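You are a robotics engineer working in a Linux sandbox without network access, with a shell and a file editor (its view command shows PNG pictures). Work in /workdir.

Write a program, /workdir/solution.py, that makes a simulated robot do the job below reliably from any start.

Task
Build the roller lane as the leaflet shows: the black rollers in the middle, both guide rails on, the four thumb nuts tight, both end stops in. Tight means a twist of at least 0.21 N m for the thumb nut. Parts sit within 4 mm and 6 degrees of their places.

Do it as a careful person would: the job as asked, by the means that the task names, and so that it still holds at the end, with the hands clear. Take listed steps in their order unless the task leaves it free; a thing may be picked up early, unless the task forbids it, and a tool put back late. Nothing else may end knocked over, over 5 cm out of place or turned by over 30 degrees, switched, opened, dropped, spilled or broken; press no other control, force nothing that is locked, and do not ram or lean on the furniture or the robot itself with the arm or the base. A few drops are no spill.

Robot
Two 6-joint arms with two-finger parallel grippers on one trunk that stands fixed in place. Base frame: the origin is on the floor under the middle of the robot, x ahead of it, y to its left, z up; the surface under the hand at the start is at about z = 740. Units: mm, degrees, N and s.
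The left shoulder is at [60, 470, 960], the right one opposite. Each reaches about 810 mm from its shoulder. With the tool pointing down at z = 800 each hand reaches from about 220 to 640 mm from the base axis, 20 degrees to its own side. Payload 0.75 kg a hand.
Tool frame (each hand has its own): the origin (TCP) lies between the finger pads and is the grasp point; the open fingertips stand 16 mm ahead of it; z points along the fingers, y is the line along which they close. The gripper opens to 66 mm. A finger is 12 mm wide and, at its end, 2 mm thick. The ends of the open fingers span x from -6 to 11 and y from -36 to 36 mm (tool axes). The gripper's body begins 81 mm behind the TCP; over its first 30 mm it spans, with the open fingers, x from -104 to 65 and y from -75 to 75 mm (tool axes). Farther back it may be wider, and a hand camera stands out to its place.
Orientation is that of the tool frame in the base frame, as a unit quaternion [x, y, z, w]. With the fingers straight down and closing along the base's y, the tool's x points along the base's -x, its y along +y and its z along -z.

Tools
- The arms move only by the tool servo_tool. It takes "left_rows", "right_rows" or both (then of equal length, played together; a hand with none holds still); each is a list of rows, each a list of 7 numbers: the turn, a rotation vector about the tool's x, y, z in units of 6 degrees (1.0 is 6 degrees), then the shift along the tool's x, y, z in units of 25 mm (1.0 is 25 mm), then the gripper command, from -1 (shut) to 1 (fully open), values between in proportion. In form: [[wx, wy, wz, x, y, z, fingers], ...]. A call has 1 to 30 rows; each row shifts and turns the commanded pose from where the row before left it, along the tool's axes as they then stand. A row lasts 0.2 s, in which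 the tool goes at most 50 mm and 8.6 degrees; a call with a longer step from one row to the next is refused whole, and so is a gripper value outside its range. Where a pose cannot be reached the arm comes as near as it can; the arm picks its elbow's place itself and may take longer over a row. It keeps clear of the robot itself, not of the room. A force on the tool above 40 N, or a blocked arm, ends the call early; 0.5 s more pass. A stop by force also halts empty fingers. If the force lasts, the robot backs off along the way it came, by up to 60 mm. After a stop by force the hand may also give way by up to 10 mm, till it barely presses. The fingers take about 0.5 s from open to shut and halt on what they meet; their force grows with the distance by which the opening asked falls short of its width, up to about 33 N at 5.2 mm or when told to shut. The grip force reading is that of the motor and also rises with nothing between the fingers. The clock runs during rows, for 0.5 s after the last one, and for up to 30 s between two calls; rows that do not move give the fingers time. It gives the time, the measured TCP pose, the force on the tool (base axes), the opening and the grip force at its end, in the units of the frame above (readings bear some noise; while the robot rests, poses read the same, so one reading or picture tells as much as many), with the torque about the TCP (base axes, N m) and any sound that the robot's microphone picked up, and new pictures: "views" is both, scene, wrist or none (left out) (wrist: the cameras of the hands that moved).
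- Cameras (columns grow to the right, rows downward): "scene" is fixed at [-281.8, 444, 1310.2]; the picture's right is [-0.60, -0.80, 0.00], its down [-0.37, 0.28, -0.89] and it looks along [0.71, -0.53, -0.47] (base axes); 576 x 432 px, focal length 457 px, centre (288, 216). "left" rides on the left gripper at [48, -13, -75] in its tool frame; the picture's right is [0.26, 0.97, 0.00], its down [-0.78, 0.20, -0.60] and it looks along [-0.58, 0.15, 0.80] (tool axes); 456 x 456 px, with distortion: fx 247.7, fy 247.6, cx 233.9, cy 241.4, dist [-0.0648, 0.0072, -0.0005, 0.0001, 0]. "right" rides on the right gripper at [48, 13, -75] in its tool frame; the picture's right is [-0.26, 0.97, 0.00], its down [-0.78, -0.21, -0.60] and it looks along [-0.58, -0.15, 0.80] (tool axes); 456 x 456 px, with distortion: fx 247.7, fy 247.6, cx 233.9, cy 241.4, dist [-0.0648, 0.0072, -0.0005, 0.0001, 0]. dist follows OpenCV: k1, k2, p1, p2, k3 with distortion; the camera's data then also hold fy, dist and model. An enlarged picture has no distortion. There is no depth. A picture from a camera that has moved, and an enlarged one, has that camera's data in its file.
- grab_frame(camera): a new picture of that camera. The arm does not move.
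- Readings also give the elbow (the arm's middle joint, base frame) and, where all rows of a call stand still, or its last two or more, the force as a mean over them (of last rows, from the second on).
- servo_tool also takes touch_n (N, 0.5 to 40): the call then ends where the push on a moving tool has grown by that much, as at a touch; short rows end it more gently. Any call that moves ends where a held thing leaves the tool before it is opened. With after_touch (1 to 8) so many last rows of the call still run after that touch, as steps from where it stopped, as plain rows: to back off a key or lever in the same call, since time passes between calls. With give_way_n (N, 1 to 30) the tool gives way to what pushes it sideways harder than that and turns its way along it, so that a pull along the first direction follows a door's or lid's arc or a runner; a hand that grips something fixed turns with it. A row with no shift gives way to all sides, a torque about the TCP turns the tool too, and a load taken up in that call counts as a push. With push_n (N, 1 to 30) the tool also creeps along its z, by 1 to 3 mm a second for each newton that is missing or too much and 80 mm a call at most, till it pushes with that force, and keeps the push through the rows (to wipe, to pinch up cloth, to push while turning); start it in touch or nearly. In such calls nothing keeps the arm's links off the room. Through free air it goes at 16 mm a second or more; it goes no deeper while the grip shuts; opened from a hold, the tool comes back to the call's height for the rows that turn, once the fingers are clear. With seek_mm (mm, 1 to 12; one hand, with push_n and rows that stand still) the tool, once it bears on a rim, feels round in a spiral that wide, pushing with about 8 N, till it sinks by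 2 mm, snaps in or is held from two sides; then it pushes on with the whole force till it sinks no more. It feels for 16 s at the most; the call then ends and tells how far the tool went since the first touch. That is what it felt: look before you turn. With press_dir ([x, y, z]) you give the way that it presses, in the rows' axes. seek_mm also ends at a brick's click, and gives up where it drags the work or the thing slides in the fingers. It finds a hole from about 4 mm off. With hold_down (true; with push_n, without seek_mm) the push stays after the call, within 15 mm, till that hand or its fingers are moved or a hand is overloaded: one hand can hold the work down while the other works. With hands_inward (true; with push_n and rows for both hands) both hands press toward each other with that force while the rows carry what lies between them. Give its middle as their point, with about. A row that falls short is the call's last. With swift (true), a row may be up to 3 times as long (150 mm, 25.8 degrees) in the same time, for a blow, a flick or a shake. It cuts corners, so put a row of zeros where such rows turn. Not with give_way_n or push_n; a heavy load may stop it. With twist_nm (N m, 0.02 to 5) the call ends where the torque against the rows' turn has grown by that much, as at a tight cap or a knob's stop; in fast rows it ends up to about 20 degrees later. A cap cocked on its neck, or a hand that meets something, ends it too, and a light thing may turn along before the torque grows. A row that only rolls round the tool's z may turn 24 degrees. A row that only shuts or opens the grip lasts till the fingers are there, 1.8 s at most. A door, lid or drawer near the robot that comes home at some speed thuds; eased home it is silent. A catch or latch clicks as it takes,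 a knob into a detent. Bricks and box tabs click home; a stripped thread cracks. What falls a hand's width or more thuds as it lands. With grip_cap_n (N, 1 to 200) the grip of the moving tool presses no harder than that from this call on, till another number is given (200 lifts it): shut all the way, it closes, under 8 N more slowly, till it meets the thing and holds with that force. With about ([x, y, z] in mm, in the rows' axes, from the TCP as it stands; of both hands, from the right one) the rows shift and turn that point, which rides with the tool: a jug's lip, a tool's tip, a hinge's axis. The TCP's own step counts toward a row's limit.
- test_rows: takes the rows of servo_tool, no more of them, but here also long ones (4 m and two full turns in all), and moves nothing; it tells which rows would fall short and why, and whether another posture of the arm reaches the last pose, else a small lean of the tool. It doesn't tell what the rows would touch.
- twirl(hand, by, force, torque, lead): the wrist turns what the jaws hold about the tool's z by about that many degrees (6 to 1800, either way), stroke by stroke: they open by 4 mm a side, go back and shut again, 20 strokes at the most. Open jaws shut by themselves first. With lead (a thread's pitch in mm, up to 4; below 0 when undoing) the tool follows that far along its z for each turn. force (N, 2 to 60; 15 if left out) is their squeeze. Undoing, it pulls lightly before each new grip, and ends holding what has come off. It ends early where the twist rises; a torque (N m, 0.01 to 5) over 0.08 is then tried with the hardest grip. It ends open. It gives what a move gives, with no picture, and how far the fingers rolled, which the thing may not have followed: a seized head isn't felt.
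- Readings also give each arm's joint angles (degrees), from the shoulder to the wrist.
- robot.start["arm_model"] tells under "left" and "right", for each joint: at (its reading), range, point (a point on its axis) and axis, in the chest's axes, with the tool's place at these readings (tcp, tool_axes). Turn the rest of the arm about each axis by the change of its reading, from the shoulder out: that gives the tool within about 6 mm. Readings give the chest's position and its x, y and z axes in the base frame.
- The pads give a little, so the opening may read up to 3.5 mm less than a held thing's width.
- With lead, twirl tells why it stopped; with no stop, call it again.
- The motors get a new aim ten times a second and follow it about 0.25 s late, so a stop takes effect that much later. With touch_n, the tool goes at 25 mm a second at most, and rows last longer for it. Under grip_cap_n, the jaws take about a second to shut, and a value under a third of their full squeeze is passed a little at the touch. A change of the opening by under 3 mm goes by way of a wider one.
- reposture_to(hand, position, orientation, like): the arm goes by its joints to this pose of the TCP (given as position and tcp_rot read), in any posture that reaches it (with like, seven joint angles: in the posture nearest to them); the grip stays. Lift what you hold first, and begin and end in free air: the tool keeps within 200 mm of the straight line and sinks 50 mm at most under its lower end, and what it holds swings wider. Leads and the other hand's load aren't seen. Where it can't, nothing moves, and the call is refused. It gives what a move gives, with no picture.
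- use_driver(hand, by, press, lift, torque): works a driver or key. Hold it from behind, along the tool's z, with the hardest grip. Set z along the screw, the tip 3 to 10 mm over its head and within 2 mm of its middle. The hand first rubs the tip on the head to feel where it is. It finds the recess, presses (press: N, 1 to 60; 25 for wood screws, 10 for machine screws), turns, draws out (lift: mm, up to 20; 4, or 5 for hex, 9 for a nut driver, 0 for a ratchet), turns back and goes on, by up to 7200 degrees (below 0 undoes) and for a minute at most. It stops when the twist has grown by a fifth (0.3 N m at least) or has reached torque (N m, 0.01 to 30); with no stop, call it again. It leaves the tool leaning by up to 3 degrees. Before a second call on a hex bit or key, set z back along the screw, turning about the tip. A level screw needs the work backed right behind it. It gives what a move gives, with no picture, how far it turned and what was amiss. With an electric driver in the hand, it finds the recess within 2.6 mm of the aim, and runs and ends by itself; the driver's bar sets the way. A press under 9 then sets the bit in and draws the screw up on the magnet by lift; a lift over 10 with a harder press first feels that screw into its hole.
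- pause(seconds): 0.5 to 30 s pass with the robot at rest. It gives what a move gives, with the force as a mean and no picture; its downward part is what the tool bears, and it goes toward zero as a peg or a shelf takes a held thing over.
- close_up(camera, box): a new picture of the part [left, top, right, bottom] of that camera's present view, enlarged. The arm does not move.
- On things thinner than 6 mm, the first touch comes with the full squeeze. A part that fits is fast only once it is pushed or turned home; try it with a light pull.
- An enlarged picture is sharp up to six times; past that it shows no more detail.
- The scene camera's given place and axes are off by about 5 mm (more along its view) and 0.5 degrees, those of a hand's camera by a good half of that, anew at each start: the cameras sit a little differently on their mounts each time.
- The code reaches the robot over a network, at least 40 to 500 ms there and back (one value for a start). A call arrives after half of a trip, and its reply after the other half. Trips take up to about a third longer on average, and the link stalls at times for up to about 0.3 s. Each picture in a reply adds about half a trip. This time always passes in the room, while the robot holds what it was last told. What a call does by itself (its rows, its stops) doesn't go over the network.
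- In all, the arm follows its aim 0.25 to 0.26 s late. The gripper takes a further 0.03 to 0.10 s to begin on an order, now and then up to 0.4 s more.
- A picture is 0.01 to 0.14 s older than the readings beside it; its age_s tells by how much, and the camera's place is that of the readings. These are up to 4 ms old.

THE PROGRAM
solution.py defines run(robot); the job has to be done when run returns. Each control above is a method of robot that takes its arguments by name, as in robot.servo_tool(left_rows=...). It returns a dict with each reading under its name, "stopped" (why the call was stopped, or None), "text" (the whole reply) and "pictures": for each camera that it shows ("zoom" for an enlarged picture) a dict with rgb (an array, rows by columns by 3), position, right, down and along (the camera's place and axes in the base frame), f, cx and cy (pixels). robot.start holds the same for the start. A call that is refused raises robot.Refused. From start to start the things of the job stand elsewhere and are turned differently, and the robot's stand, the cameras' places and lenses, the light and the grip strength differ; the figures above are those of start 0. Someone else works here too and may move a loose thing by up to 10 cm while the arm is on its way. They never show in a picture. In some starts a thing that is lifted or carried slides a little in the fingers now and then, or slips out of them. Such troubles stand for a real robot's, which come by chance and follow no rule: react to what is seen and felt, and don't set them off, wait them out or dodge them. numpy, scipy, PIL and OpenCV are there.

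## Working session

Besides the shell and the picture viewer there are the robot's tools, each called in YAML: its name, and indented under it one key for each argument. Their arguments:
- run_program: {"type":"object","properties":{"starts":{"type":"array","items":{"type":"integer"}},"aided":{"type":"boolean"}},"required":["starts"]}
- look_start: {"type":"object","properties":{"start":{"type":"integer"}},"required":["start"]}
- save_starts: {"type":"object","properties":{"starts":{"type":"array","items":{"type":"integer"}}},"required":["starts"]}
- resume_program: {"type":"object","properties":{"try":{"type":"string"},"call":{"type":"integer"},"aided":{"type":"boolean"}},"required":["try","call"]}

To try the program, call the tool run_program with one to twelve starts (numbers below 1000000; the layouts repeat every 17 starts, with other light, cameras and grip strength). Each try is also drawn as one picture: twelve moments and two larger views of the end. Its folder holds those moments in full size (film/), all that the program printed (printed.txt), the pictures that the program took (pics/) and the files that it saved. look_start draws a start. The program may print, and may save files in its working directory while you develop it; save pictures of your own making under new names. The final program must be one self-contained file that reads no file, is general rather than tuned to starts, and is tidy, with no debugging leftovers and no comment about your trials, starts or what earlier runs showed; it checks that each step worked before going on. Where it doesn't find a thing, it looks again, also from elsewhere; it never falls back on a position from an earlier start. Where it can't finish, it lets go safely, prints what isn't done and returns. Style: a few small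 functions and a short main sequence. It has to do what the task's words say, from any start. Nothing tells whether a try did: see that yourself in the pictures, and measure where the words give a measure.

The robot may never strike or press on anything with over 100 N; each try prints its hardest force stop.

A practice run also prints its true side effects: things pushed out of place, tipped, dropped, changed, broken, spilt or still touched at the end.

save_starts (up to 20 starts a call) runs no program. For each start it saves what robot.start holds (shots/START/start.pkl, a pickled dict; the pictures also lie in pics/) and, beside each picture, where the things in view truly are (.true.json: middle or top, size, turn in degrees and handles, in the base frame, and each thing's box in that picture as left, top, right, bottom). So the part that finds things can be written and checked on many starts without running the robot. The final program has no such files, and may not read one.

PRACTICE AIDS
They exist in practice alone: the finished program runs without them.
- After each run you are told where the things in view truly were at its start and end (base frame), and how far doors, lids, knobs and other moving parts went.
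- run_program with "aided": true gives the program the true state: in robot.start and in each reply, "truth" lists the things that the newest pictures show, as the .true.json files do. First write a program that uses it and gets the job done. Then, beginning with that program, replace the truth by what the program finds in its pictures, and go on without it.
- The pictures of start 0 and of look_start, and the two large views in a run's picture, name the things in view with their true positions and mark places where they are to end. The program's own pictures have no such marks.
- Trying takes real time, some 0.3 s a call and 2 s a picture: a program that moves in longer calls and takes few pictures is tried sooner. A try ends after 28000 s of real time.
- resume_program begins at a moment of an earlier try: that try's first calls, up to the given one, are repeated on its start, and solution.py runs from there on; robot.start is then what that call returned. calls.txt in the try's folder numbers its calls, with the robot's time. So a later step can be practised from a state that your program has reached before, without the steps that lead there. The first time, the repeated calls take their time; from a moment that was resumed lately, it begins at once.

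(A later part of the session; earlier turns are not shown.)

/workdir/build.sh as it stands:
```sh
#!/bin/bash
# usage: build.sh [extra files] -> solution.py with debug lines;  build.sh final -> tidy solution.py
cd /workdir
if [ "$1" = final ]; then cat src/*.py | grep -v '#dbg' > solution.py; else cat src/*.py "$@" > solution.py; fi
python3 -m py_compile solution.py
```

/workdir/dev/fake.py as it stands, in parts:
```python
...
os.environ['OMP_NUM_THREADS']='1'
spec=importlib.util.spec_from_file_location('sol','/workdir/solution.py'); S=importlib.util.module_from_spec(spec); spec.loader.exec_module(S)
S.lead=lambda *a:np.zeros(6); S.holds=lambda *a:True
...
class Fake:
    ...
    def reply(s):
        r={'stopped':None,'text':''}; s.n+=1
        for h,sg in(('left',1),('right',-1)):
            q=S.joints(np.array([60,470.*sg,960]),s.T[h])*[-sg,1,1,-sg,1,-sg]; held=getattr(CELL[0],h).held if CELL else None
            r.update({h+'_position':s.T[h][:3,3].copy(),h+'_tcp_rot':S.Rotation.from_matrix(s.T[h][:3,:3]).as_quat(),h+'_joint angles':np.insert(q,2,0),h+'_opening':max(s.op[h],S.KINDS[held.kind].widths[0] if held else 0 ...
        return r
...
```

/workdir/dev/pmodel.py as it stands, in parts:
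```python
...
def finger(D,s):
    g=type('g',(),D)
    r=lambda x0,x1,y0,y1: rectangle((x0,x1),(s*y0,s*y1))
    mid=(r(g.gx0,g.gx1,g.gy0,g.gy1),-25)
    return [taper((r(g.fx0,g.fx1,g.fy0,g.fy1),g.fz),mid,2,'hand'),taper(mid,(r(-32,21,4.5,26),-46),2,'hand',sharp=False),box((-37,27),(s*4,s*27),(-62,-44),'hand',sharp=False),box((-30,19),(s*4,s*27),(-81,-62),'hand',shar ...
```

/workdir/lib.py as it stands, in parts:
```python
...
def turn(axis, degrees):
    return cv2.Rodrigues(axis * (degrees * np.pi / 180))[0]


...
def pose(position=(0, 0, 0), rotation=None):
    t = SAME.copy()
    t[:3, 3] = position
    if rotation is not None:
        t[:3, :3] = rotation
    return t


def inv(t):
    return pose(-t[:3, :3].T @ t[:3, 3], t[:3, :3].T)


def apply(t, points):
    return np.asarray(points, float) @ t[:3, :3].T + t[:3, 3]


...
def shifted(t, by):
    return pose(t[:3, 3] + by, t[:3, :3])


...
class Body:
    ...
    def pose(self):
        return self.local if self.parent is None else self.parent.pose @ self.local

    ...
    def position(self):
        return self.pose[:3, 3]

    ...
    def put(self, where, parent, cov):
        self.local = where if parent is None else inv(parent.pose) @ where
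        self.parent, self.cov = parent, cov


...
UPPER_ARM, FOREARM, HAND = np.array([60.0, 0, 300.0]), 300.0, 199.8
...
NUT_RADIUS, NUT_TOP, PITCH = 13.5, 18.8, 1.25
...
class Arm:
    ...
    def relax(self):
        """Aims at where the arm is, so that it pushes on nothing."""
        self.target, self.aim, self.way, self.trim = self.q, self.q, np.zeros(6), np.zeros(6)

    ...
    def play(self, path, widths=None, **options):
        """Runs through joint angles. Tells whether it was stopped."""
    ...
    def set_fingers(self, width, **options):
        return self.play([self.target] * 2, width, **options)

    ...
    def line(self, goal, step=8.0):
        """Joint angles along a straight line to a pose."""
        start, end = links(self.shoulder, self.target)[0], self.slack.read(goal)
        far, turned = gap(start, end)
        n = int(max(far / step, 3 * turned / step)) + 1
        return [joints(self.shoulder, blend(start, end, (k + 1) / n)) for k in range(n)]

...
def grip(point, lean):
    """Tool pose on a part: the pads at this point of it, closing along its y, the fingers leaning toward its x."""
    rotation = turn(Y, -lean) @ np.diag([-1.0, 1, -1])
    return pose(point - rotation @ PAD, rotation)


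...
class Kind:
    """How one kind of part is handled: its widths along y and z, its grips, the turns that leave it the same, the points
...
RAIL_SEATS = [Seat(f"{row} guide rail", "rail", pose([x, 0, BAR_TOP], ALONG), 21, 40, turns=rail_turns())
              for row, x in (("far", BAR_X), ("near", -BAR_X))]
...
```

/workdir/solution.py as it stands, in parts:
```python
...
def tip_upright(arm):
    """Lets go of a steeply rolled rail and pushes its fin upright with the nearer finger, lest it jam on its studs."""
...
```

resume_program:
  try: "035_start307"
  call: 247
  aided: true

```text
start 307: the program ran to its end; ended at 376 s after 44 calls; force stops 0; side effects: none; picture: runs/038_start307/film.png
truly, at the start (base frame, mm): short steel roller middle [428.0, 285.0, 771.0], turned 180.0 degrees; short rubber roller middle [584.0, 285.0, 771.0], turned 180.0 degrees; short rubber roller middle [662.0, 285.0, 771.0], turned 180.0 degrees; short steel roller middle [506.0, 285.0, 771.0], turned 180.0 degrees; guide rail middle [383.0, -40.0, 758.0], turned -93.0 degrees; guide rail middle [453.0, -74.0, 758.0], turned -87.0 degrees; end stop middle [602.0, -390.0, 786.0], turned 0.0 degrees; end stop middle [658.0, -390.0, 786.0], turned 0.0 degrees; thumb nut middle [384.0, -428.0, 749.0], turned 161.0 degrees; thumb nut middle [401.0, -523.0, 749.0], turned -93.0 degrees; thumb nut middle [373.0, -269.0, 749.0], turned -75.0 degrees; thumb nut middle [454.0, -281.0, 749.0], turned -3.0 degrees
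truly, at the end (base frame, mm): short steel roller middle [595.0, 62.0, 794.0], turned -90.0 degrees; short rubber roller middle [595.0, -87.0, 794.0], turned 90.0 degrees; short rubber roller middle [597.0, -12.0, 794.0], turned -90.0 degrees; short steel roller middle [595.0, -162.0, 794.0], turned 90.0 degrees; guide rail middle [686.0, -50.0, 818.0], turned -90.0 degrees; guide rail middle [453.0, -74.0, 758.0], turned -87.0 degrees; end stop middle [602.0, -390.0, 786.0], turned 0.0 degrees; end stop middle [658.0, -390.0, 786.0], turned 0.0 degrees; thumb nut middle [384.0, -428.0, 749.0], turned 161.0 degrees; thumb nut middle [401.0, -523.0, 749.0], turned -93.0 degrees; thumb nut middle [373.0, -269.0, 749.0], turned -75.0 degrees; thumb nut middle [454.0, -281.0, 749.0], turned -3.0 degrees; leaflet middle [857.0, 62.0, 873.0], turned -88.0 degrees
```

```bash
cd /workdir; cut -c1-170 runs/038_start307/trace.txt | tail -12; echo "'035_start302',254,28,-75" > dev/roll.txt; ls runs/035_start302/snap_025*
```

```text
   down 23.3 h 21.5 lag -1.0 stalls 0 [ 0.3   0.8  -0.71  0.8 ]
   down 20.8 h 19.2 lag -1.0 stalls 0 [ 0.25 -0.16  0.42 -0.16]
   down 18.3 h 18.4 lag -1.0 stalls 0 [ 0.11 -0.48  0.67 -0.48]
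   down 15.8 h 11.9 lag -1.0 stalls 0 [ 1.27 -0.5   2.08 -0.5 ]
   down 13.3 h 10.3 lag -1.0 stalls 0 [ 0.88 -0.71  1.95 -0.71]
   down 10.8 h 9.9 lag -1.0 stalls 0 [ 0.27 -0.66  0.61 -0.66]
   down 8.3 h 8.5 lag -1.0 stalls 0 [ 0.47 -0.05  0.17 -0.05]
   down 5.8 h 8.4 lag -1.0 stalls 0 [ 0.2  -0.18  0.26 -0.18]
   down 3.3 h 8.4 lag -1.0 stalls 0 [ 0.2  -0.27 -0.1  -0.27]
   down 1.4 h 8.5 lag -1.0 stalls 1 [ 0.15 -0.47 -0.62 -0.46]
locate rail [ 0.27 -0.22 -0.39  0.03 -0.08 -0.2 ] [[0.94 67] [0.89 119] [0.69 103]]
PLACED far guide rail [0.80 -1.39 0.09] [err [-0.77  0.25 -0.39] true [91.  0. 78.] -90.00 0]
runs/035_start302/snap_0254_confirm.pkl
runs/035_start302/snap_0259_confirm.pkl
```

resume_program:
  try: "035_start302"
  call: 254
  aided: true

```text
start 302: the program ran to its end; ended at 381 s after 45 calls; force stops 0; side effects: none; picture: runs/039_start302/film.png
truly, at the start (base frame, mm): short steel roller middle [428.0, 385.0, 771.0], turned 180.0 degrees; short rubber roller middle [584.0, 385.0, 771.0], turned 180.0 degrees; short rubber roller middle [662.0, 385.0, 771.0], turned 180.0 degrees; short steel roller middle [506.0, 385.0, 771.0], turned 180.0 degrees; guide rail middle [380.0, 90.0, 758.0], turned -80.0 degrees; guide rail middle [463.0, 103.0, 758.0], turned 89.0 degrees; end stop middle [602.0, -290.0, 786.0], turned 0.0 degrees; end stop middle [658.0, -290.0, 786.0], turned 0.0 degrees; thumb nut middle [412.0, -405.0, 749.0], turned -35.0 degrees; thumb nut middle [448.0, -164.0, 749.0], turned -17.0 degrees; thumb nut middle [386.0, -159.0, 749.0], turned 87.0 degrees; thumb nut middle [594.0, 69.0, 749.0], turned 63.0 degrees
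truly, at the end (base frame, mm): short steel roller middle [597.0, -62.0, 794.0], turned 90.0 degrees; short rubber roller middle [593.0, 12.0, 794.0], turned -90.0 degrees; short rubber roller middle [596.0, 87.0, 794.0], turned -90.0 degrees; short steel roller middle [595.0, 163.0, 794.0], turned -90.0 degrees; guide rail middle [686.0, 51.0, 818.0], turned -90.0 degrees; guide rail middle [463.0, 103.0, 758.0], turned 89.0 degrees; end stop middle [602.0, -290.0, 786.0], turned 0.0 degrees; end stop middle [658.0, -290.0, 786.0], turned 0.0 degrees; thumb nut middle [412.0, -405.0, 749.0], turned -35.0 degrees; thumb nut middle [448.0, -164.0, 749.0], turned -17.0 degrees; thumb nut middle [386.0, -159.0, 749.0], turned 87.0 degrees; leaflet middle [864.0, 28.0, 873.0], turned -96.0 degrees
```

```bash
cd /workdir; cut -c1-170 runs/039_start302/trace.txt | tail -22
```

```text
gripped rail [-0.78  0.61  0.63 -0.03  0.2  -0.07] 5.60
travel left 23 0.00 [ 0.    0.31 -0.41  0.6   0.53 -0.04]
travel right 24 0.00 [ 0.04  0.19 -0.23  0.06  0.21  0.11]
locate rail [ 1.8   0.82 -0.31  0.65 -0.12 -0.08] [[0.65 77] [0.79 125] [0.88 157]]
in hand [err [0.43 0.04 0.05] true [ 83.   0. 118.] -90.00 28]
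   down 35.8 h 34.4 lag -6.6 stalls 0 [-0.89 -0.84  0.74 -0.84]
   down 31.1 h 30.4 lag -1.4 stalls 0 [-0.99 -1.62 -1.54 -1.62]
   down 28.4 h 27.9 lag -0.7 stalls 0 [ 0.09  0.58 -0.51  0.58]
   down 25.9 h 22.9 lag -0.5 stalls 0 [0.98 0.62 1.15 0.62]
   down 25.9 h 19.7 lag -0.5 stalls 0 [ 2.18 -0.11  2.71 -0.11]
   down 23.4 h 19.0 lag -0.5 stalls 0 [ 0.69 -0.5   0.32 -0.51]
   down 20.9 h 20.0 lag -0.5 stalls 0 [-1.56 -0.87 -1.93 -0.87]
   down 18.4 h 17.3 lag -0.5 stalls 0 [-0.78 -0.59 -1.55 -0.6 ]
   down 15.9 h 16.5 lag -0.5 stalls 0 [-0.53 -0.18 -1.4  -0.18]
   down 13.4 h 12.5 lag -0.5 stalls 0 [ 0.63 -0.45 -1.14 -0.45]
   down 10.9 h 10.2 lag -0.5 stalls 0 [ 0.2  -0.58 -1.15 -0.58]
   down 8.4 h 9.4 lag -0.5 stalls 0 [-0.11 -0.66 -1.06 -0.66]
   down 5.9 h 9.2 lag -0.5 stalls 0 [-0.34 -0.65 -1.36 -0.65]
   down 3.4 h 9.2 lag -0.5 stalls 0 [-0.59 -0.61 -1.27 -0.61]
   down 1.7 h 9.3 lag -0.5 stalls 1 [-0.92 -0.37 -0.33 -0.37]
locate rail [-0.6   1.46 -0.1   0.18 -0.09  0.13] [[0.76 86] [0.85 67] [0.64 112]]
PLACED far guide rail [1.89 -1.10 0.20] [err [ 0.4  -0.37 -0.1 ] true [91.  1. 78.] -90.00 0]
```

```bash
cd /workdir; python3 - <<'E'
import sys; sys.path.insert(0,'/workdir/dev'); from ed import sub
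sub('i_','''def tip_upright(arm):
    """Lets go of a steeply rolled rail and pushes its fin upright with the nearer finger, lest it jam on its studs."""
    arm.held = None
    arm.relax()
    arm.set_fingers(arm.opening + 10)
    wrist = pose(apply(arm.pose, -HAND * Z))
    arm.play(arm.line(wrist @ pose(rotation=turn(Y, -5)) @ inv(wrist) @ arm.pose, 2))
''','''def tip_upright(arm, rolled):
    """Lets go of a rolled rail that sticks on the tips of its studs, and pushes its fin upright with one finger."""
    arm.held = None
    arm.relax()
    arm.set_fingers(arm.opening + 10)
    wrist = pose(apply(arm.pose, -HAND * Z))
    arm.play(arm.line(wrist @ pose(rotation=turn(Y, 5 * np.sign(rolled[0, 2]))) @ inv(wrist) @ arm.pose, 2))
''')
sub('i_','''    if seat in RAIL_SEATS and where[0, 2] < -sin(np.radians(23)):
        tip_upright(arm)
''','')
sub('i_','''    part.put(shifted(home, (seat.depth - 1) * Z)''','''    if seat in RAIL_SEATS and abs(where[0, 2]) > .3 and part.position[2] > where[2, 3] + 3:
        tip_upright(arm, where)
    part.put(shifted(home, (seat.depth - 1) * Z)''')
sub('h_','(5, 9, 12, 14, 16, 18, 20, 22, 24, 26, 28) for','(5, 9, *range(12, 37, 2)) for')
sub('h_','''NUT = Kind((2 * NUT_RADIUS,) * 2, [((lean / 60) ** 2, grip([0, 0, 12 + lean / 14], lean)) for lean in (0, 15, 25, 35, 42, 48, 54)],
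''','''NUT = Kind((2 * NUT_RADIUS,) * 2, [((lean / (60 if lean > 0 else 14)) ** 2, grip([0, 0, 12 + abs(lean) / 14], lean))
                                   for lean in (0, 15, 25, 35, 42, 48, 54, -22)],
''')
E
./build.sh dev/tools.py; cp solution.py lib.py; sed -i "s/'_finger_force':0/'_finger_force':22/" dev/fake.py
(time python3 -m cProfile -o /tmp/p.prof dev/fake.py 1:595:0) 2>&1 | tail -5 & (time python3 dev/fake.py 16:445:-100) 2>&1 | tail -5; wait; python3 -c "
import pstats; pstats.Stats('/tmp/p.prof').sort_stats('cumtime').print_stats(25)" | cut -c1-150 | tail -30; grep -E "^MOVE|TROUBLE|WRENCH" /tmp/fake/1:595:0/trace.txt /tmp/fake/16:445:-100/trace.txt -h | cut -c1-200
```

```text
16:445:-100 The roller lane is built.

real	0m39.872s
user	0m39.045s
sys	0m0.231s
1:595:0 The roller lane is built.

real	0m47.034s
user	0m46.576s
sys	0m0.256s
   List reduced from 2442 to 25 due to restriction <25>

   ncalls  tottime  percall  cumtime  percall filename:lineno(function)
    378/1    0.007    0.000   46.833   46.833 {built-in method builtins.exec}
        1    0.000    0.000   46.833   46.833 dev/fake.py:1(<module>)
        1    0.000    0.000   45.814   45.814 /workdir/solution.py:2191(run)
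        1    0.000    0.000   45.766   45.766 /workdir/solution.py:2114(run)
        1    0.000    0.000   45.600   45.600 /workdir/solution.py:2106(build)
        6    0.000    0.000   45.194    7.532 /workdir/solution.py:2030(insist)
        4    0.000    0.000   44.882   11.221 /workdir/solution.py:2089(complete)
       12    0.001    0.000   34.710    2.893 /workdir/solution.py:2059(fill)
       16    0.015    0.001   20.451    1.278 /workdir/solution.py:1679(plan)
      381    0.057    0.000   19.987    0.052 /workdir/solution.py:1609(choose)
    75183    0.623    0.000   18.483    0.000 /workdir/solution.py:975(strain)
     4102    0.565    0.000   18.429    0.004 /workdir/solution.py:1588(easiest)
    26357    1.656    0.000   15.803    0.001 /workdir/solution.py:819(features)
       16    0.001    0.000   14.232    0.889 /workdir/solution.py:1891(carry_out)
    19837    0.250    0.000   13.394    0.001 /workdir/solution.py:842(read)
       84    0.054    0.001   10.128    0.121 /workdir/solution.py:1153(travel)
    89662    2.986    0.000   10.071    0.000 /workdir/solution.py:217(links)
       16    0.011    0.001   10.016    0.626 /workdir/solution.py:1856(place)
     5916    0.088    0.000    8.891    0.002 /workdir/solution.py:989(clearance)
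   676722    1.845    0.000    7.950    0.000 /workdir/solution.py:22(turn)
       69    0.011    0.000    7.205    0.104 /workdir/solution.py:1628(cheapest)
        4    0.001    0.000    7.131    1.783 /workdir/solution.py:1991(tighten)
   730569    6.782    0.000    6.782    0.000 {Rodrigues}
       24    0.271    0.011    6.388    0.266 /workdir/solution.py:1187(look_at)
     6562    0.328    0.000    5.318    0.001 /workdir/solution.py:189(distances)


MOVE left steel [506. 335. 771.] -> hand [-159.8    0.1  165. ] cost 2.68 grip -18.86 36.00 tilt 0.00 call 18
MOVE right steel [435.19   0.1  904.99] -> steel roller 1 [   0.  -112.5   54.5] cost 2.20 grip -16.78 24.00 tilt 0.00 call 30
MOVE left black [584. 335. 771.] -> black roller 2 [  0.  -37.5  54.5] cost 2.91 grip -1.78 24.00 tilt 48.00 call 65
MOVE left black [662. 335. 771.] -> black roller 3 [ 0.  37.5 54.5] cost 2.28 grip -1.78 24.00 tilt 32.00 call 101
MOVE left steel [428. 335. 771.] -> steel roller 4 [  0.  112.5  54.5] cost 0.62 grip -1.78 24.00 tilt 8.00 call 137
MOVE left rail [383.  10. 740.] -> far guide rail [90.  0. 60.] cost 21.86 grip -69.51 40.00 tilt 30.00 call 180
MOVE left rail [453. -24. 740.] -> near guide rail [-90.   0.  60.] cost 0.53 grip 36.49 -25.00 tilt 0.00 call 217
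MOVE right nut [ 454. -231.  740.] -> far right thumb nut [  90. -150.   64.] cost 0.49 grip -4.83 42.00 tilt 0.00 call 267
WRENCH right 60 70 42.00 call 299
MOVE right nut [ 384. -378.  740.] -> near right thumb nut [ -90. -150.   64.] cost 0.00 grip 2.50 0.00 tilt 0.00 call 351
WRENCH right 30 130 0.00 call 381
MOVE right nut [ 401. -473.  740.] -> table [-210.    0.    0.] cost 2.99 grip 2.50 0.00 tilt 0.00 call 416
MOVE left nut [385.   0. 740.] -> far left thumb nut [ 90. 150.  64.] cost 0.49 grip -4.83 42.00 tilt 0.00 call 446
WRENCH left 10 75 48.00 call 481
MOVE right nut [ 373. -219.  740.] -> table [-210.   52.    0.] cost 2.56 grip -0.17 15.00 tilt 0.00 call 531
MOVE left nut [385.  52. 740.] -> near left thumb nut [-90. 150.  64.] cost 0.00 grip 2.50 0.00 tilt 0.00 call 560
WRENCH left 0 130 0.00 call 594
MOVE right stop [ 602. -340.  745.] -> hand [-159.8    0.1   99. ] cost 2.24 grip -33.86 36.00 tilt 0.00 call 629
MOVE left stop [435.2    0.1  838.98] -> left end stop [  0.  190.   12.5] cost 0.30 grip 35.00 -15.00 tilt 0.00 call 640
MOVE right stop [ 658. -340.  745.] -> right end stop [   0.  -190.    12.5] cost 2.28 grip -2.83 30.00 tilt 0.00 call 689
MOVE left steel [356. 235. 771.] -> hand [-119.9  100.1  165. ] cost 1.95 grip -18.86 36.00 tilt 0.00 call 18
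MOVE right steel [325.11   0.11 905.01] -> steel roller 1 [   0.  -112.5   54.5] cost 1.56 grip -3.86 36.00 tilt 8.00 call 29
MOVE left black [434. 235. 771.] -> black roller 2 [  0.  -37.5  54.5] cost 1.81 grip 0.37 12.00 tilt 48.00 call 67
MOVE left black [512. 235. 771.] -> black roller 3 [ 0.  37.5 54.5] cost 0.68 grip 0.37 12.00 tilt 32.00 call 107
MOVE left steel [278. 235. 771.] -> steel roller 4 [  0.  112.5  54.5] cost 0.18 grip 5.00 -15.00 tilt 0.00 call 143
MOVE right rail [269. -90. 740.] -> far guide rail [90.  0. 60.] cost 0.10 grip 4.52 -12.00 tilt 0.00 call 187
MOVE right rail [ 214. -146.  740.] -> near guide rail [-90.   0.  60.] cost 1.68 grip 2.50 0.00 tilt 0.00 call 226
MOVE right nut [ 344. -399.  746.] -> far right thumb nut [  90. -150.   64.] cost 0.06 grip -0.17 15.00 tilt 0.00 call 274
WRENCH right 155 130 0.00 call 305
MOVE right nut [ 262. -296.  740.] -> near right thumb nut [ -90. -150.   64.] cost 0.06 grip -0.17 15.00 tilt 0.00 call 343
WRENCH right 30 130 0.00 call 374
MOVE right nut [ 290. -412.  746.] -> far left thumb nut [ 90. 150.  64.] cost 1.23 grip -3.69 35.00 tilt 0.00 call 410
WRENCH left 20 125 35.00 call 440
MOVE right nut [ 224. -479.  740.] -> near left thumb nut [-90. 150.  64.] cost 2.56 grip 6.06 -22.00 tilt 0.00 call 481
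WRENCH left 0 130 0.00 call 513
MOVE right stop [ 452. -440.  745.] -> left end stop [  0.  190.   12.5] cost 1.66 grip -65.30 45.00 tilt 0.00 call 551
MOVE right stop [ 508. -440.  745.] -> right end stop [   0.  -190.    12.5] cost 0.00 grip 2.50 0.00 tilt 0.00 call 598
```

```bash
cd /workdir; mkdir -p /tmp/sweep; cp solution.py /tmp/sweep/sol.py; sed -i "s#spec_from_file_location('sol','/workdir/solution.py')#spec_from_file_location('sol',os.environ.get('SOL','/workdir/solution.py'))#" dev/fake.py
python3 - <<'E' > /tmp/sweep/jobs.txt
import random
random.seed(1)
seen={(495,-50),(595,-50),(545,-100),(545,-50),(495,-100),(495,50),(495,0),(545,0),(545,50),(445,0),(595,50),(445,100)}
pool=[0,1,2,7,8,9,12,13,14,15,16,3,4,10,5,6,11]; k=0; jobs=[]
for rnd in range(6):
    for cx in (445,595,545,495):
        for cy in (-100,100,-50,50,0):
            if (cx,cy) in seen and rnd>=(4 if cx in (445,595) else 2): continue
            jobs.append(f'{pool[k%17]}:{cx}:{cy}'); k+=1
print('\n'.join(jobs))
E
wc -l /tmp/sweep/jobs.txt; (SOL=/tmp/sweep/sol.py nohup xargs -a /tmp/sweep/jobs.txt -P2 -I{} sh -c 'r=$(timeout 170 python3 dev/fake.py {} 2>&1 | tr "\n" " "); echo "{} :: $r"' > /tmp/sweep/out.txt 2>&1 &) ; sleep 560; cat /tmp/sweep/out.txt
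```

```text
80 /tmp/sweep/jobs.txt
0:445:-100 :: 0:445:-100 The roller lane is built. 
1:445:100 :: 1:445:100 The roller lane is built. 
7:445:50 :: 7:445:50 The roller lane is built. 
2:445:-50 :: 2:445:-50 The roller lane is built. 
9:595:-100 :: 9:595:-100 The roller lane is built. 
8:445:0 :: 8:445:0 The roller lane is built. 
13:595:-50 :: 13:595:-50 Stopped: there is no place to leave the nut Not done: steel roller 1, black roller 2, black roller 3, steel roller 4, far guide rail, near guide rail, far right thumb nut, near right thumb nut, far left thumb nut, near left thumb nut, left end stop, right end stop 
14:595:50 :: 14:595:50 The roller lane is built. 
15:595:0 :: 15:595:0 The roller lane is built. 
12:595:100 :: 12:595:100 Stopped: no hand can bring a part to the place of the near left thumb nut Not done: near left thumb nut, left end stop, right end stop 
16:545:-100 :: 16:545:-100 The roller lane is built. 
3:545:100 :: 3:545:100 The roller lane is built. 
4:545:-50 :: 4:545:-50 The roller lane is built. 
10:545:50 :: 10:545:50 The roller lane is built. 
5:545:0 :: 5:545:0 The roller lane is built. 
6:495:-100 :: 6:495:-100 The roller lane is built. 
11:495:100 :: 11:495:100 The roller lane is built. 
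1:495:50 :: 1:495:50 The roller lane is built. 
0:495:-50 :: 0:495:-50 The roller lane is built. 
2:495:0 :: 2:495:0 The roller lane is built. 
7:445:-100 :: 7:445:-100 The roller lane is built. 
8:445:100 :: 8:445:100 The roller lane is built. 
```

```bash
cd /workdir; cat src/c_vision.py
```

```text
# ---------------------------------------------------------------- seeing

PIXEL_MIDDLE, EDGE_NOISE, SHAPE_NOISE = .5, 1.0, .35
# Colours relative to the table top.
PAINTS = {"table": (1, 1, 1), "black": (.2, .2, .2), "hand": (.2, .2, .2), "cap": (.42, .42, .44),
          "grey": (.62, .62, .65), "steel": (.75, .75, .75), "mirror": (.7, .7, .7), "blue": (.25, .42, .85),
          "red": (.85, .2, .2), "yellow": (1.05, .82, .15), "brass": (.65, .48, .08), "bore": (.2, .03, .03)}
PAINT_NAMES = list(PAINTS)
PAINT_RGB = np.array(list(PAINTS.values()), float)


def paint_ids(*names):
    return [PAINT_NAMES.index(n) for n in names]


def likeness(rgb):
    """How much white-balanced pixels look like each paint, from 0 to 1."""
    r, g, b = np.moveaxis(rgb, -1, 0)
    most, mean = np.maximum(rgb.max(-1), .12), rgb.mean(-1)
    ramp = lambda value, none, full: np.clip((value - none) / (full - none), 0, 1)
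    like = {"blue": ramp((b - r) / most, .15, .35), "red": ramp((r - g - np.abs(g - b)) / most, .1, .25),
            "yellow": ramp(np.minimum(g - b, 2 * (g - .55 * r)) / most, .15, .35)}
    plain, dark = 1 - sum(like.values()).clip(0, 1), ramp(most, .7, .5)
    like.update(table=plain * ramp(mean, .3, .5), grey=plain * ramp(mean, 1.05, .9), cap=plain * ramp(mean, .85, .65),
                steel=np.ones_like(plain), mirror=np.ones_like(plain), brass=like["yellow"], black=dark, hand=dark,
                bore=np.maximum(dark, like["red"]))
    return np.stack([like[name] for name in PAINT_NAMES])


class Picture:
    """One picture and the camera body that took it."""

    def __init__(self, data, camera):
        self.camera, self.f = camera, data["f"]
        self.scale = np.array([data["f"], data.get("fy", data["f"])])
        self.centre = np.array([data["cx"], data["cy"]]) - PIXEL_MIDDLE
        self.dist = np.array(data.get("dist", np.zeros(5)), float)
        self.size = np.array(data["rgb"].shape[1::-1])
        self.raw = data["rgb"].astype(np.float32)
        self.rgb = None

    def project(self, points):
        """Pixels and depths of points."""
        p = apply(inv(self.camera.pose), points)
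        xy = np.clip(p[..., :2] / np.maximum(p[..., 2:], 1e-3), -1.6, 1.6)
        k1, k2, p1, p2, k3 = self.dist
        r2 = (xy ** 2).sum(-1, keepdims=True)
        xy = xy * (1 + r2 * (k1 + r2 * (k2 + r2 * k3)) + 2 * xy @ [[p2], [p1]]) + r2 * [p2, p1]
        return xy * self.scale + self.centre, p[..., 2]

    def rays(self, pixels):
        xy = (np.asarray(pixels, float).reshape(-1, 1, 2) - self.centre) / self.scale
        xy = cv2.undistortPoints(xy, np.eye(3), self.dist).reshape(-1, 2)
        return unit(np.c_[xy, np.ones(len(xy))]) @ self.camera.pose[:3, :3].T

    def inside(self, pixels, margin=0):
        return ((pixels > margin) & (pixels < self.size - 1 - margin)).all(-1)

    def sample(self, pixels, image=None):
        pixels = np.asarray(pixels, np.float32)
        image = self.rgb if image is None else image
        return cv2.remap(image, pixels[..., 0], pixels[..., 1], cv2.INTER_LINEAR, borderMode=cv2.BORDER_REPLICATE)

    def balance(self, bodies):
        """Scales the colours so that the table top is white."""
        grid = np.mgrid[4:self.size[0]:12, 4:self.size[1]:12].reshape(2, -1).T
        seen = self.raw[grid[:, 1], grid[:, 0]]
        paint = cast(bodies, self.camera.position, self.rays(grid))[1]
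        plain = (np.ptp(seen, axis=1) < .3 * seen.max(1)) & (seen.max(1) > 70)
        table = plain & (paint == 0)
        chosen = seen[table if table.sum() > 30 else plain if plain.sum() > 30 else ...]
        self.rgb = self.raw / np.maximum(np.median(chosen, axis=0), 40)

    def expect(self, bodies):
        """Notes what the known things hide, and which colours they do not account for."""
        bodies = [b for b in bodies if b is not self.camera.parent]
        if self.rgb is None:
            self.balance(bodies)
        grid = np.mgrid[1:self.size[1] + 2:3, 1:self.size[0] + 2:3]
        distance, paint, _ = cast(bodies, self.camera.position, self.rays(grid[::-1].reshape(2, -1).T))
        full = lambda a: a.reshape(grid.shape[1:]).repeat(3, 0).repeat(3, 1)[:self.size[1], :self.size[0]]
        self.distance, paint = full(distance), full(paint)
        self.vote = 2 * likeness(self.rgb) - 1
        for number in np.unique(paint[paint > 0]):
            self.vote[number][cv2.dilate(np.uint8(paint == number), np.ones((5, 5))) > 0] *= 0
        self.plain = np.isin(paint, paint_ids("table", "black")) & (cv2.morphologyEx(np.uint8(paint), cv2.MORPH_GRADIENT, np.ones((5, 5))) == 0)

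    def support(self, points, paints, votes=None):
        """For points that should have these paints: 1 if they are seen so, -1 if not, 0 if hidden."""
        pixels, depth = self.project(points)
        column, row = np.moveaxis(pixels.round().clip(0, self.size - 1).astype(int), -1, 0)
        free = self.distance[row, column] > np.linalg.norm(points - self.camera.position, axis=-1) - 6
        return (self.vote if votes is None else votes)[paints, row, column] * (free & self.inside(pixels) & (depth > 15))


def cast(bodies, eye, rays):
    """Distance, paint and body number of what each ray meets first."""
    distance = np.full(len(rays), np.inf)
    paint, owner = np.zeros(len(rays), int), np.full(len(rays), -1)
    for number, body in enumerate(bodies):
        t = body.pose
        local_eye, local_rays = apply(inv(t), eye), rays @ t[:3, :3]
        for solid in body.solids:
            to = solid.middle - local_eye
            reach = to @ to - solid.radius ** 2
            near = np.flatnonzero(local_rays @ to > (np.sqrt(reach) if reach > 0 else -np.inf))
            if len(near):
                d = solid.hit(local_eye, local_rays[near])
                nearer = d < distance[near]
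                near = near[nearer]
                distance[near], paint[near], owner[near] = d[nearer], PAINT_NAMES.index(solid.paint), number
    return distance, paint, owner


def vague(inner, outer):
    """Which pairs of paints give an edge whose sign of contrast is not known."""
    shiny, dark = paint_ids("steel", "mirror"), paint_ids("black", "hand", "cap", "blue", "red", "yellow")
    return (np.isin(inner, shiny) & ~np.isin(outer, dark)) | (np.isin(outer, shiny) & ~np.isin(inner, dark))


def contrast(inner, outer):
    """The way the colour changes across edges. Beside a coloured part the table may lie in shadow, so brightness counts less."""
    change = np.where(vague(inner, outer)[:, None], 1, PAINT_RGB[outer] - PAINT_RGB[inner])
    tinted = (np.ptp(change, axis=1) > .3) & np.isin(outer, paint_ids("table"))
    return unit(change - .7 * change.mean(1, keepdims=True) * tinted[:, None])


def usable(inner, outer):
    """Which pairs of paints give an edge that is worth looking for."""
    clear = (np.linalg.norm(PAINT_RGB[inner] - PAINT_RGB[outer], axis=1) > .3) & ~vague(inner, outer)
    return (clear | np.isin(inner, paint_ids("mirror"))) & (outer != PAINT_NAMES.index("hand"))


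class Edges:
    """Points along the visible outlines of some bodies in a picture."""

    def __init__(self, picture, bodies, wanted, step=4.0, clear=2.5):
        self.picture, self.bodies = picture, bodies
        eye = picture.camera.position
        ends, owner, paint = [np.zeros((0, 2, 3))], [], []
        for number, body in enumerate(bodies):
            if any(body is w for w in wanted):
                t = body.pose
                local_eye = apply(inv(t), eye)
                for solid in body.solids:
                    if solid.sharp:
                        ends.append(apply(t, solid.outline(local_eye)))
                        owner += [number] * len(ends[-1])
                        paint += [PAINT_NAMES.index(solid.paint)] * len(ends[-1])
        ends = np.concatenate(ends)
        along = ends[:, 1] - ends[:, 0]
        pixels, depth = picture.project(ends)
        aside = ((pixels < 0).all(1) | (pixels > picture.size).all(1)).any(1) & (depth > 15).all(1)
        counts = np.ceil(np.linalg.norm(along, axis=1) * picture.f / 200 + 1e-6).astype(int).clip(1, 600) * ~aside
        edge = np.repeat(np.arange(len(ends)), counts)
        share = (np.arange(len(edge)) - np.repeat(np.cumsum(counts) - counts, counts) + .5) / counts[edge]
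        points = ends[edge, 0] + along[edge] * share[:, None]
        pixels, depth = picture.project(points)
        side = cross(unit(points - eye), along[edge] / counts[edge, None])
        length = np.linalg.norm(side, axis=1) * picture.f / np.maximum(depth, 1)
        length *= (depth > 15) & picture.inside(pixels, 3)
        keep = np.diff(np.floor(np.cumsum(length) / step), prepend=0) > 0
        points, side, depth, edge = points[keep], unit(side[keep]), depth[keep], edge[keep]
        owner, paint = np.array(owner, int)[edge], np.array(paint, int)[edge]
        offsets = np.array([-clear, -.3, .3, clear])[:, None, None] * side * (depth / picture.f)[:, None]
        distance, met, who = (a.reshape(4, -1) for a in cast(bodies, eye, unit(points + offsets - eye).reshape(-1, 3)))
        own = (met == paint) & (who == owner)
        flip = own[2] & ~own[1]
        side[flip] *= -1
        met[:, flip], own[:, flip], distance[:, flip] = met[::-1, flip], own[::-1, flip], distance[::-1, flip]
        far = np.linalg.norm(points - eye, axis=1)
        keep = own[0] & own[1] & (met[2] == met[3]) & (distance[2] > far - 3) & usable(paint, met[2])
        self.owner, self.inner, self.outer = owner[keep], paint[keep], met[2, keep]
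        self.local, self.local_side = points[keep], side[keep]
        self.telling = ~np.isin([self.inner, self.outer], paint_ids("brass")).any(0)
        for number in np.unique(self.owner):
            mine, back = self.owner == number, inv(bodies[number].pose)
            self.local[mine] = apply(back, self.local[mine])
            self.local_side[mine] = self.local_side[mine] @ back[:3, :3].T
        self.locate()
        self.first = self.pixels

    def fresh(self):
        """Whether the points have moved so little that they still lie on the visible outlines."""
        return np.abs(self.pixels - self.first).max(initial=0) < 2

    def locate(self):
        """Where the points now lie, in space and in the picture."""
        self.points, self.side = self.local.copy(), self.local_side.copy()
        for number in np.unique(self.owner):
            mine, t = self.owner == number, self.bodies[number].pose
            self.points[mine], self.side[mine] = apply(t, self.local[mine]), self.local_side[mine] @ t[:3, :3].T
        self.pixels = self.picture.project(self.points)[0]
        along = cross(self.side, unit(self.points - self.picture.camera.position))
        tangent = unit(self.picture.project(self.points + .1 * along)[0] - self.pixels)
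        outward = (self.picture.project(self.points + .1 * self.side)[0] - self.pixels) / .1
        self.normal = tangent[:, ::-1] * [1, -1]
        rate = (outward * self.normal).sum(1)
        self.normal *= np.sign(rate)[:, None]
        self.rate = np.abs(rate)
        self.noise = np.maximum(EDGE_NOISE, SHAPE_NOISE * self.rate)

    def strength(self, pixels, offsets, which=...):
        """How much the picture looks like each edge at these distances across it from some pixels."""
        normal, inner, outer = self.normal[which], self.inner[which], self.outer[which]
        line = pixels[:, None] + np.arange(offsets[0] - 2.5, offsets[-1] + 2.6, .5)[:, None] * normal[:, None]
        sideways = (normal[:, ::-1] * [1, -1])[:, None]
        rgb = sum(self.picture.sample(line + k * sideways) for k in (-1, 0, 1)) / 3
        level = (rgb * contrast(inner, outer)[:, None]).sum(2)
        slope = (level[:, 7:-3] + level[:, 6:-4] - level[:, 4:-6] - level[:, 3:-7]) / 2
        slope = np.where(vague(inner, outer)[:, None], 1.5 * np.abs(slope), slope)
        like, rows = likeness(rgb), np.arange(len(rgb))
        fitting = like[inner, rows, :-10] * (.3 + .7 * like[outer, rows, 10:])
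        return slope, fitting * self.picture.inside(line[:, 5:-5], 1)

    def match(self, reach):
        """Finds each edge in the picture, up to reach pixels away."""
        self.found, self.quality = self.pixels, np.zeros(len(self.pixels))
        if not len(self.pixels):
            return
        reach = np.broadcast_to(reach, len(self.pixels))
        widest = np.ceil(reach.max()) + 1
        offsets = np.arange(-widest, widest + .1, .5)
        slope, fitting = self.strength(self.pixels, offsets)
        peak = np.zeros_like(slope, bool)
        peak[:, 1:-1] = (slope[:, 1:-1] >= slope[:, :-2]) & (slope[:, 1:-1] > slope[:, 2:])
        score = np.sqrt(slope.clip(0, .5)) * fitting * peak * (1 - .5 * (offsets / reach[:, None]) ** 2).clip(0)
        rows, best = np.arange(len(slope)), score.argmax(1).clip(1, len(offsets) - 2)
        a, b, c = (slope[rows, best + k] for k in (-1, 0, 1))
        exact = offsets[best] + .25 * ((a - c) / np.minimum(a - 2 * b + c, -1e-6)).clip(-1, 1)
        self.found = self.pixels + exact[:, None] * self.normal
        self.quality = np.clip((b - .04) / .12, 0, 1) * fitting[rows, best] * (score[rows, best] > 0)

    def of(self, body):
        """Which of the points belong to a body; for None, all."""
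        return np.array([body is None or b is body for b in self.bodies])[self.owner]

    def error(self):
        return ((self.found - self.pixels) * self.normal).sum(1)

    def jacobian(self, free):
        """Pixels that each point moves outward for a small twist of each free body."""
        columns = []
        for body in free:
            t = body.pose
            sign = np.array([b.rides_on(body) for b in self.bodies], float) - self.picture.camera.rides_on(body)
            side = self.side @ t[:3, :3] * (self.rate * sign[self.owner])[:, None]
            columns += [side, np.radians(cross(apply(inv(t), self.points), side))]
        return np.hstack(columns)


def agreement(edges, body=None):
    """The share of a body's edge points that the pictures show where they belong, and how many there are in all."""
    good = np.concatenate([((e.quality > .3) & (np.abs(e.error()) < 1.2 * e.noise))[e.of(body) & e.telling] for e in edges])
    return good.sum() / max(len(good), 1), len(good)


def fit(pictures, bodies, wanted, free, rounds=6, widest=14.0, priors=None):
    """Moves the free bodies till the outlines of the wanted ones match the pictures."""
    priors = priors or [b.local.copy() for b in free]
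    firmness = np.zeros((6 * len(free),) * 2)
    for k, body in enumerate(free):
        firmness[6 * k:6 * k + 6, 6 * k:6 * k + 6] = np.linalg.inv(body.cov)
    prior_cov = cov = np.linalg.inv(firmness)
    sights = [[b for b in bodies if b is not p.camera.parent] for p in pictures]
    for picture, sight in zip(pictures, sights):
        if picture.rgb is None:
            picture.balance(sight)
    edges = [None] * len(pictures)
    for k in range(rounds):
        limit = widest * (2.5 / widest) ** (k / max(rounds - 2, 1))
        edges = [e if e and e.fresh() else Edges(p, sight, wanted) for e, p, sight in zip(edges, pictures, sights)]
        for e in edges:
            j = e.jacobian(free)
            doubt = np.sqrt(((j @ prior_cov) * j).sum(1))
            e.reach = np.maximum(np.minimum(2 + 2.5 * doubt, limit), 2.5 * e.noise)
            e.match(e.reach)
        for inner in range(4):
            normal = firmness.copy()
            pull = firmness @ np.concatenate([to_twist(inv(b.local) @ p) for b, p in zip(free, priors)])
            for e in edges:
                j, error = e.jacobian(free), e.error()
                scale = np.maximum(e.reach * .5 * .6 ** inner, .6 * e.noise)
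                weight = e.quality / (1 + (error / scale) ** 2) ** 2 / np.maximum(scale, e.noise) ** 2
                normal += j.T @ (j * weight[:, None])
                pull += j.T @ (error * weight)
            cov = np.linalg.inv(normal)
            for body, twist in zip(free, (cov @ pull).reshape(-1, 6)):
                body.local = body.local @ from_twist(twist)
            for e in edges:
                e.locate()
    return edges, [cov[6 * k:6 * k + 6, 6 * k:6 * k + 6] for k in range(len(free))]


def probes(solids, each=3.0):
    """Points just inside the telling solids of a shape, and their paints."""
    dice, points, paints = np.random.default_rng(0), [], []
    for solid in solids:
        if solid.sharp and solid.paint not in ("steel", "mirror", "brass", "bore"):
            n = int(each * solid.radius ** .5) + 1
            a, b = solid.corners[dice.integers(len(solid.corners), size=(2, n))] - solid.middle
            inset = (1 - 4 / np.ptp(solid.corners, axis=0)).clip(.3)
            points += list(solid.middle + inset * (a + (b - a) * dice.uniform(-.1, 1.1, (n, 1)).clip(0, 1)))
            paints += paint_ids(solid.paint) * n
    return np.array(points), np.array(paints)


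def in_poses(points, poses):
    return points @ np.swapaxes(poses[:, :3, :3], 1, 2) + poses[:, None, :3, 3]


def by_colour(pictures, points, paints):
    """A judge of a thing's poses by the colours at some points on it; each picture adds from -1 to 1."""
    return lambda poses: sum(p.support(in_poses(points, poses), paints).mean(1) for p in pictures)


def by_outline(edges, body, half=1.2):
    """A judge of a body's poses, near its present one, by how sharply the pictures change across its outline."""
    def judge(poses):
        total = np.zeros(len(poses))
        for e in (e for e in edges if e.of(body).any()):
            mine, grey = e.of(body), e.picture.rgb.mean(2)
            pixels = e.picture.project(in_poses(e.local[mine], poses))[0]
            across = e.normal[mine] * np.maximum(half * e.rate[mine, None], 1.5)
            steps = np.abs(np.diff([e.picture.sample(pixels + k * across, grey) for k in (-3, -1, 1, 3)], axis=0))
            total += (steps[1] - np.minimum(steps[0], steps[2])).clip(0, .12).sum(1)
        return total
    return judge


def stray_edges(picture, paint, blur):
    """For eight directions, how near each pixel is to an edge that runs so, in a paint, and that nothing known accounts for."""
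    if paint in paint_ids("black", "cap"):
        image, unknown = np.sqrt(picture.rgb.mean(2)), picture.plain
    else:
        image, unknown = likeness(picture.rgb)[paint] / 8, picture.vote[paint] != 0
    dx, dy = (np.int16(1000 * cv2.Sobel(cv2.GaussianBlur(image, (0, 0), 1), -1, *order)) for order in ((1, 0), (0, 1)))
    edges, heading = (cv2.Canny(dx, dy, 50, 90, L2gradient=True) > 0) & unknown, np.arctan2(dx, -dy.astype(float))
    apart = [cv2.distanceTransform(np.uint8(~edges | (np.abs(np.sin(heading - k * np.pi / 8)) > .3)), cv2.DIST_L2, 3) for k in range(8)]
    near = (1 - np.array(apart) / blur).clip(0)
    return near - near.mean(0)


def by_contour(pictures, kind, paint, blur):
    """A judge of a part's poses by the stray edges along its contour; each picture adds up to 1."""
    dashes = [a + (b - a) * np.c_[[s, s + .02]] for line in CONTOURS[kind] for a, b in zip(np.array(line), np.array(line[1:]))
              for n in [int(np.linalg.norm(b - a) / 28) + 1] for s in (np.arange(n) + .5) / n]
    maps = [stray_edges(p, paint, blur) for p in pictures]

    def judge(poses):
        total, poses = 0, poses.copy()
        for picture, near in zip(pictures, maps):
            if kind in ("steel", "black"):
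                poses[:, :3, 1] = unit(cross(picture.camera.position - poses[:, :3, 3], poses[:, :3, 0]))
                poses[:, :3, 2] = cross(poses[:, :3, 0], poses[:, :3, 1])
            starts, ends = (in_poses(points, poses) for points in np.swapaxes(dashes, 0, 1))
            run = picture.project(ends)[0] - picture.project(starts)[0]
            total += picture.support(starts, (np.arctan2(run[..., 1], run[..., 0]) * 8 / np.pi).round().astype(int) % 8, near).mean(1)
        return total
    return judge


def lengthwise(edges, body, reach=30):
    """How far a long body must slide along itself for its ends to lie where the pictures show them."""
    shifts = np.arange(-reach, reach + 1)
    poses, total = body.pose @ np.array([pose(s * X) for s in shifts]), np.zeros(len(shifts))
    for e in edges:
        ends = np.flatnonzero(e.of(body) & (np.abs(e.local_side[:, 0]) > .3))[:400]
        if len(ends):
            pixels = e.picture.project(in_poses(e.local[ends], poses))[0].reshape(-1, 2)
            slope, fitting = e.strength(pixels, np.array([-1, 1]), np.tile(ends, len(shifts)))
            total += (np.clip((slope - .04) / .12, 0, 1) * fitting).max(1).reshape(len(shifts), -1).sum(1)
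    return shifts[total.argmax()] * (total.max() > 1.2 * total[np.abs(shifts) < 3].max() + 2)


def hunt(judge, poses, jump):
    """The pose, among these or some jumps (mm, degrees) from the best of them, that a judge likes best."""
    dice, poses = np.random.default_rng(0), np.array(poses)
    for scale in (1, 1, .7, .5, .3, .2, .1):
        best = poses[np.argsort(-judge(poses), kind="stable")[:8]]
        jumps = dice.normal(size=(400, 6)) * jump * scale
        poses = np.concatenate([best, best[np.arange(400) % len(best)] @ [from_twist(v) for v in jumps]])
    return poses[judge(poses).argmax()]
```

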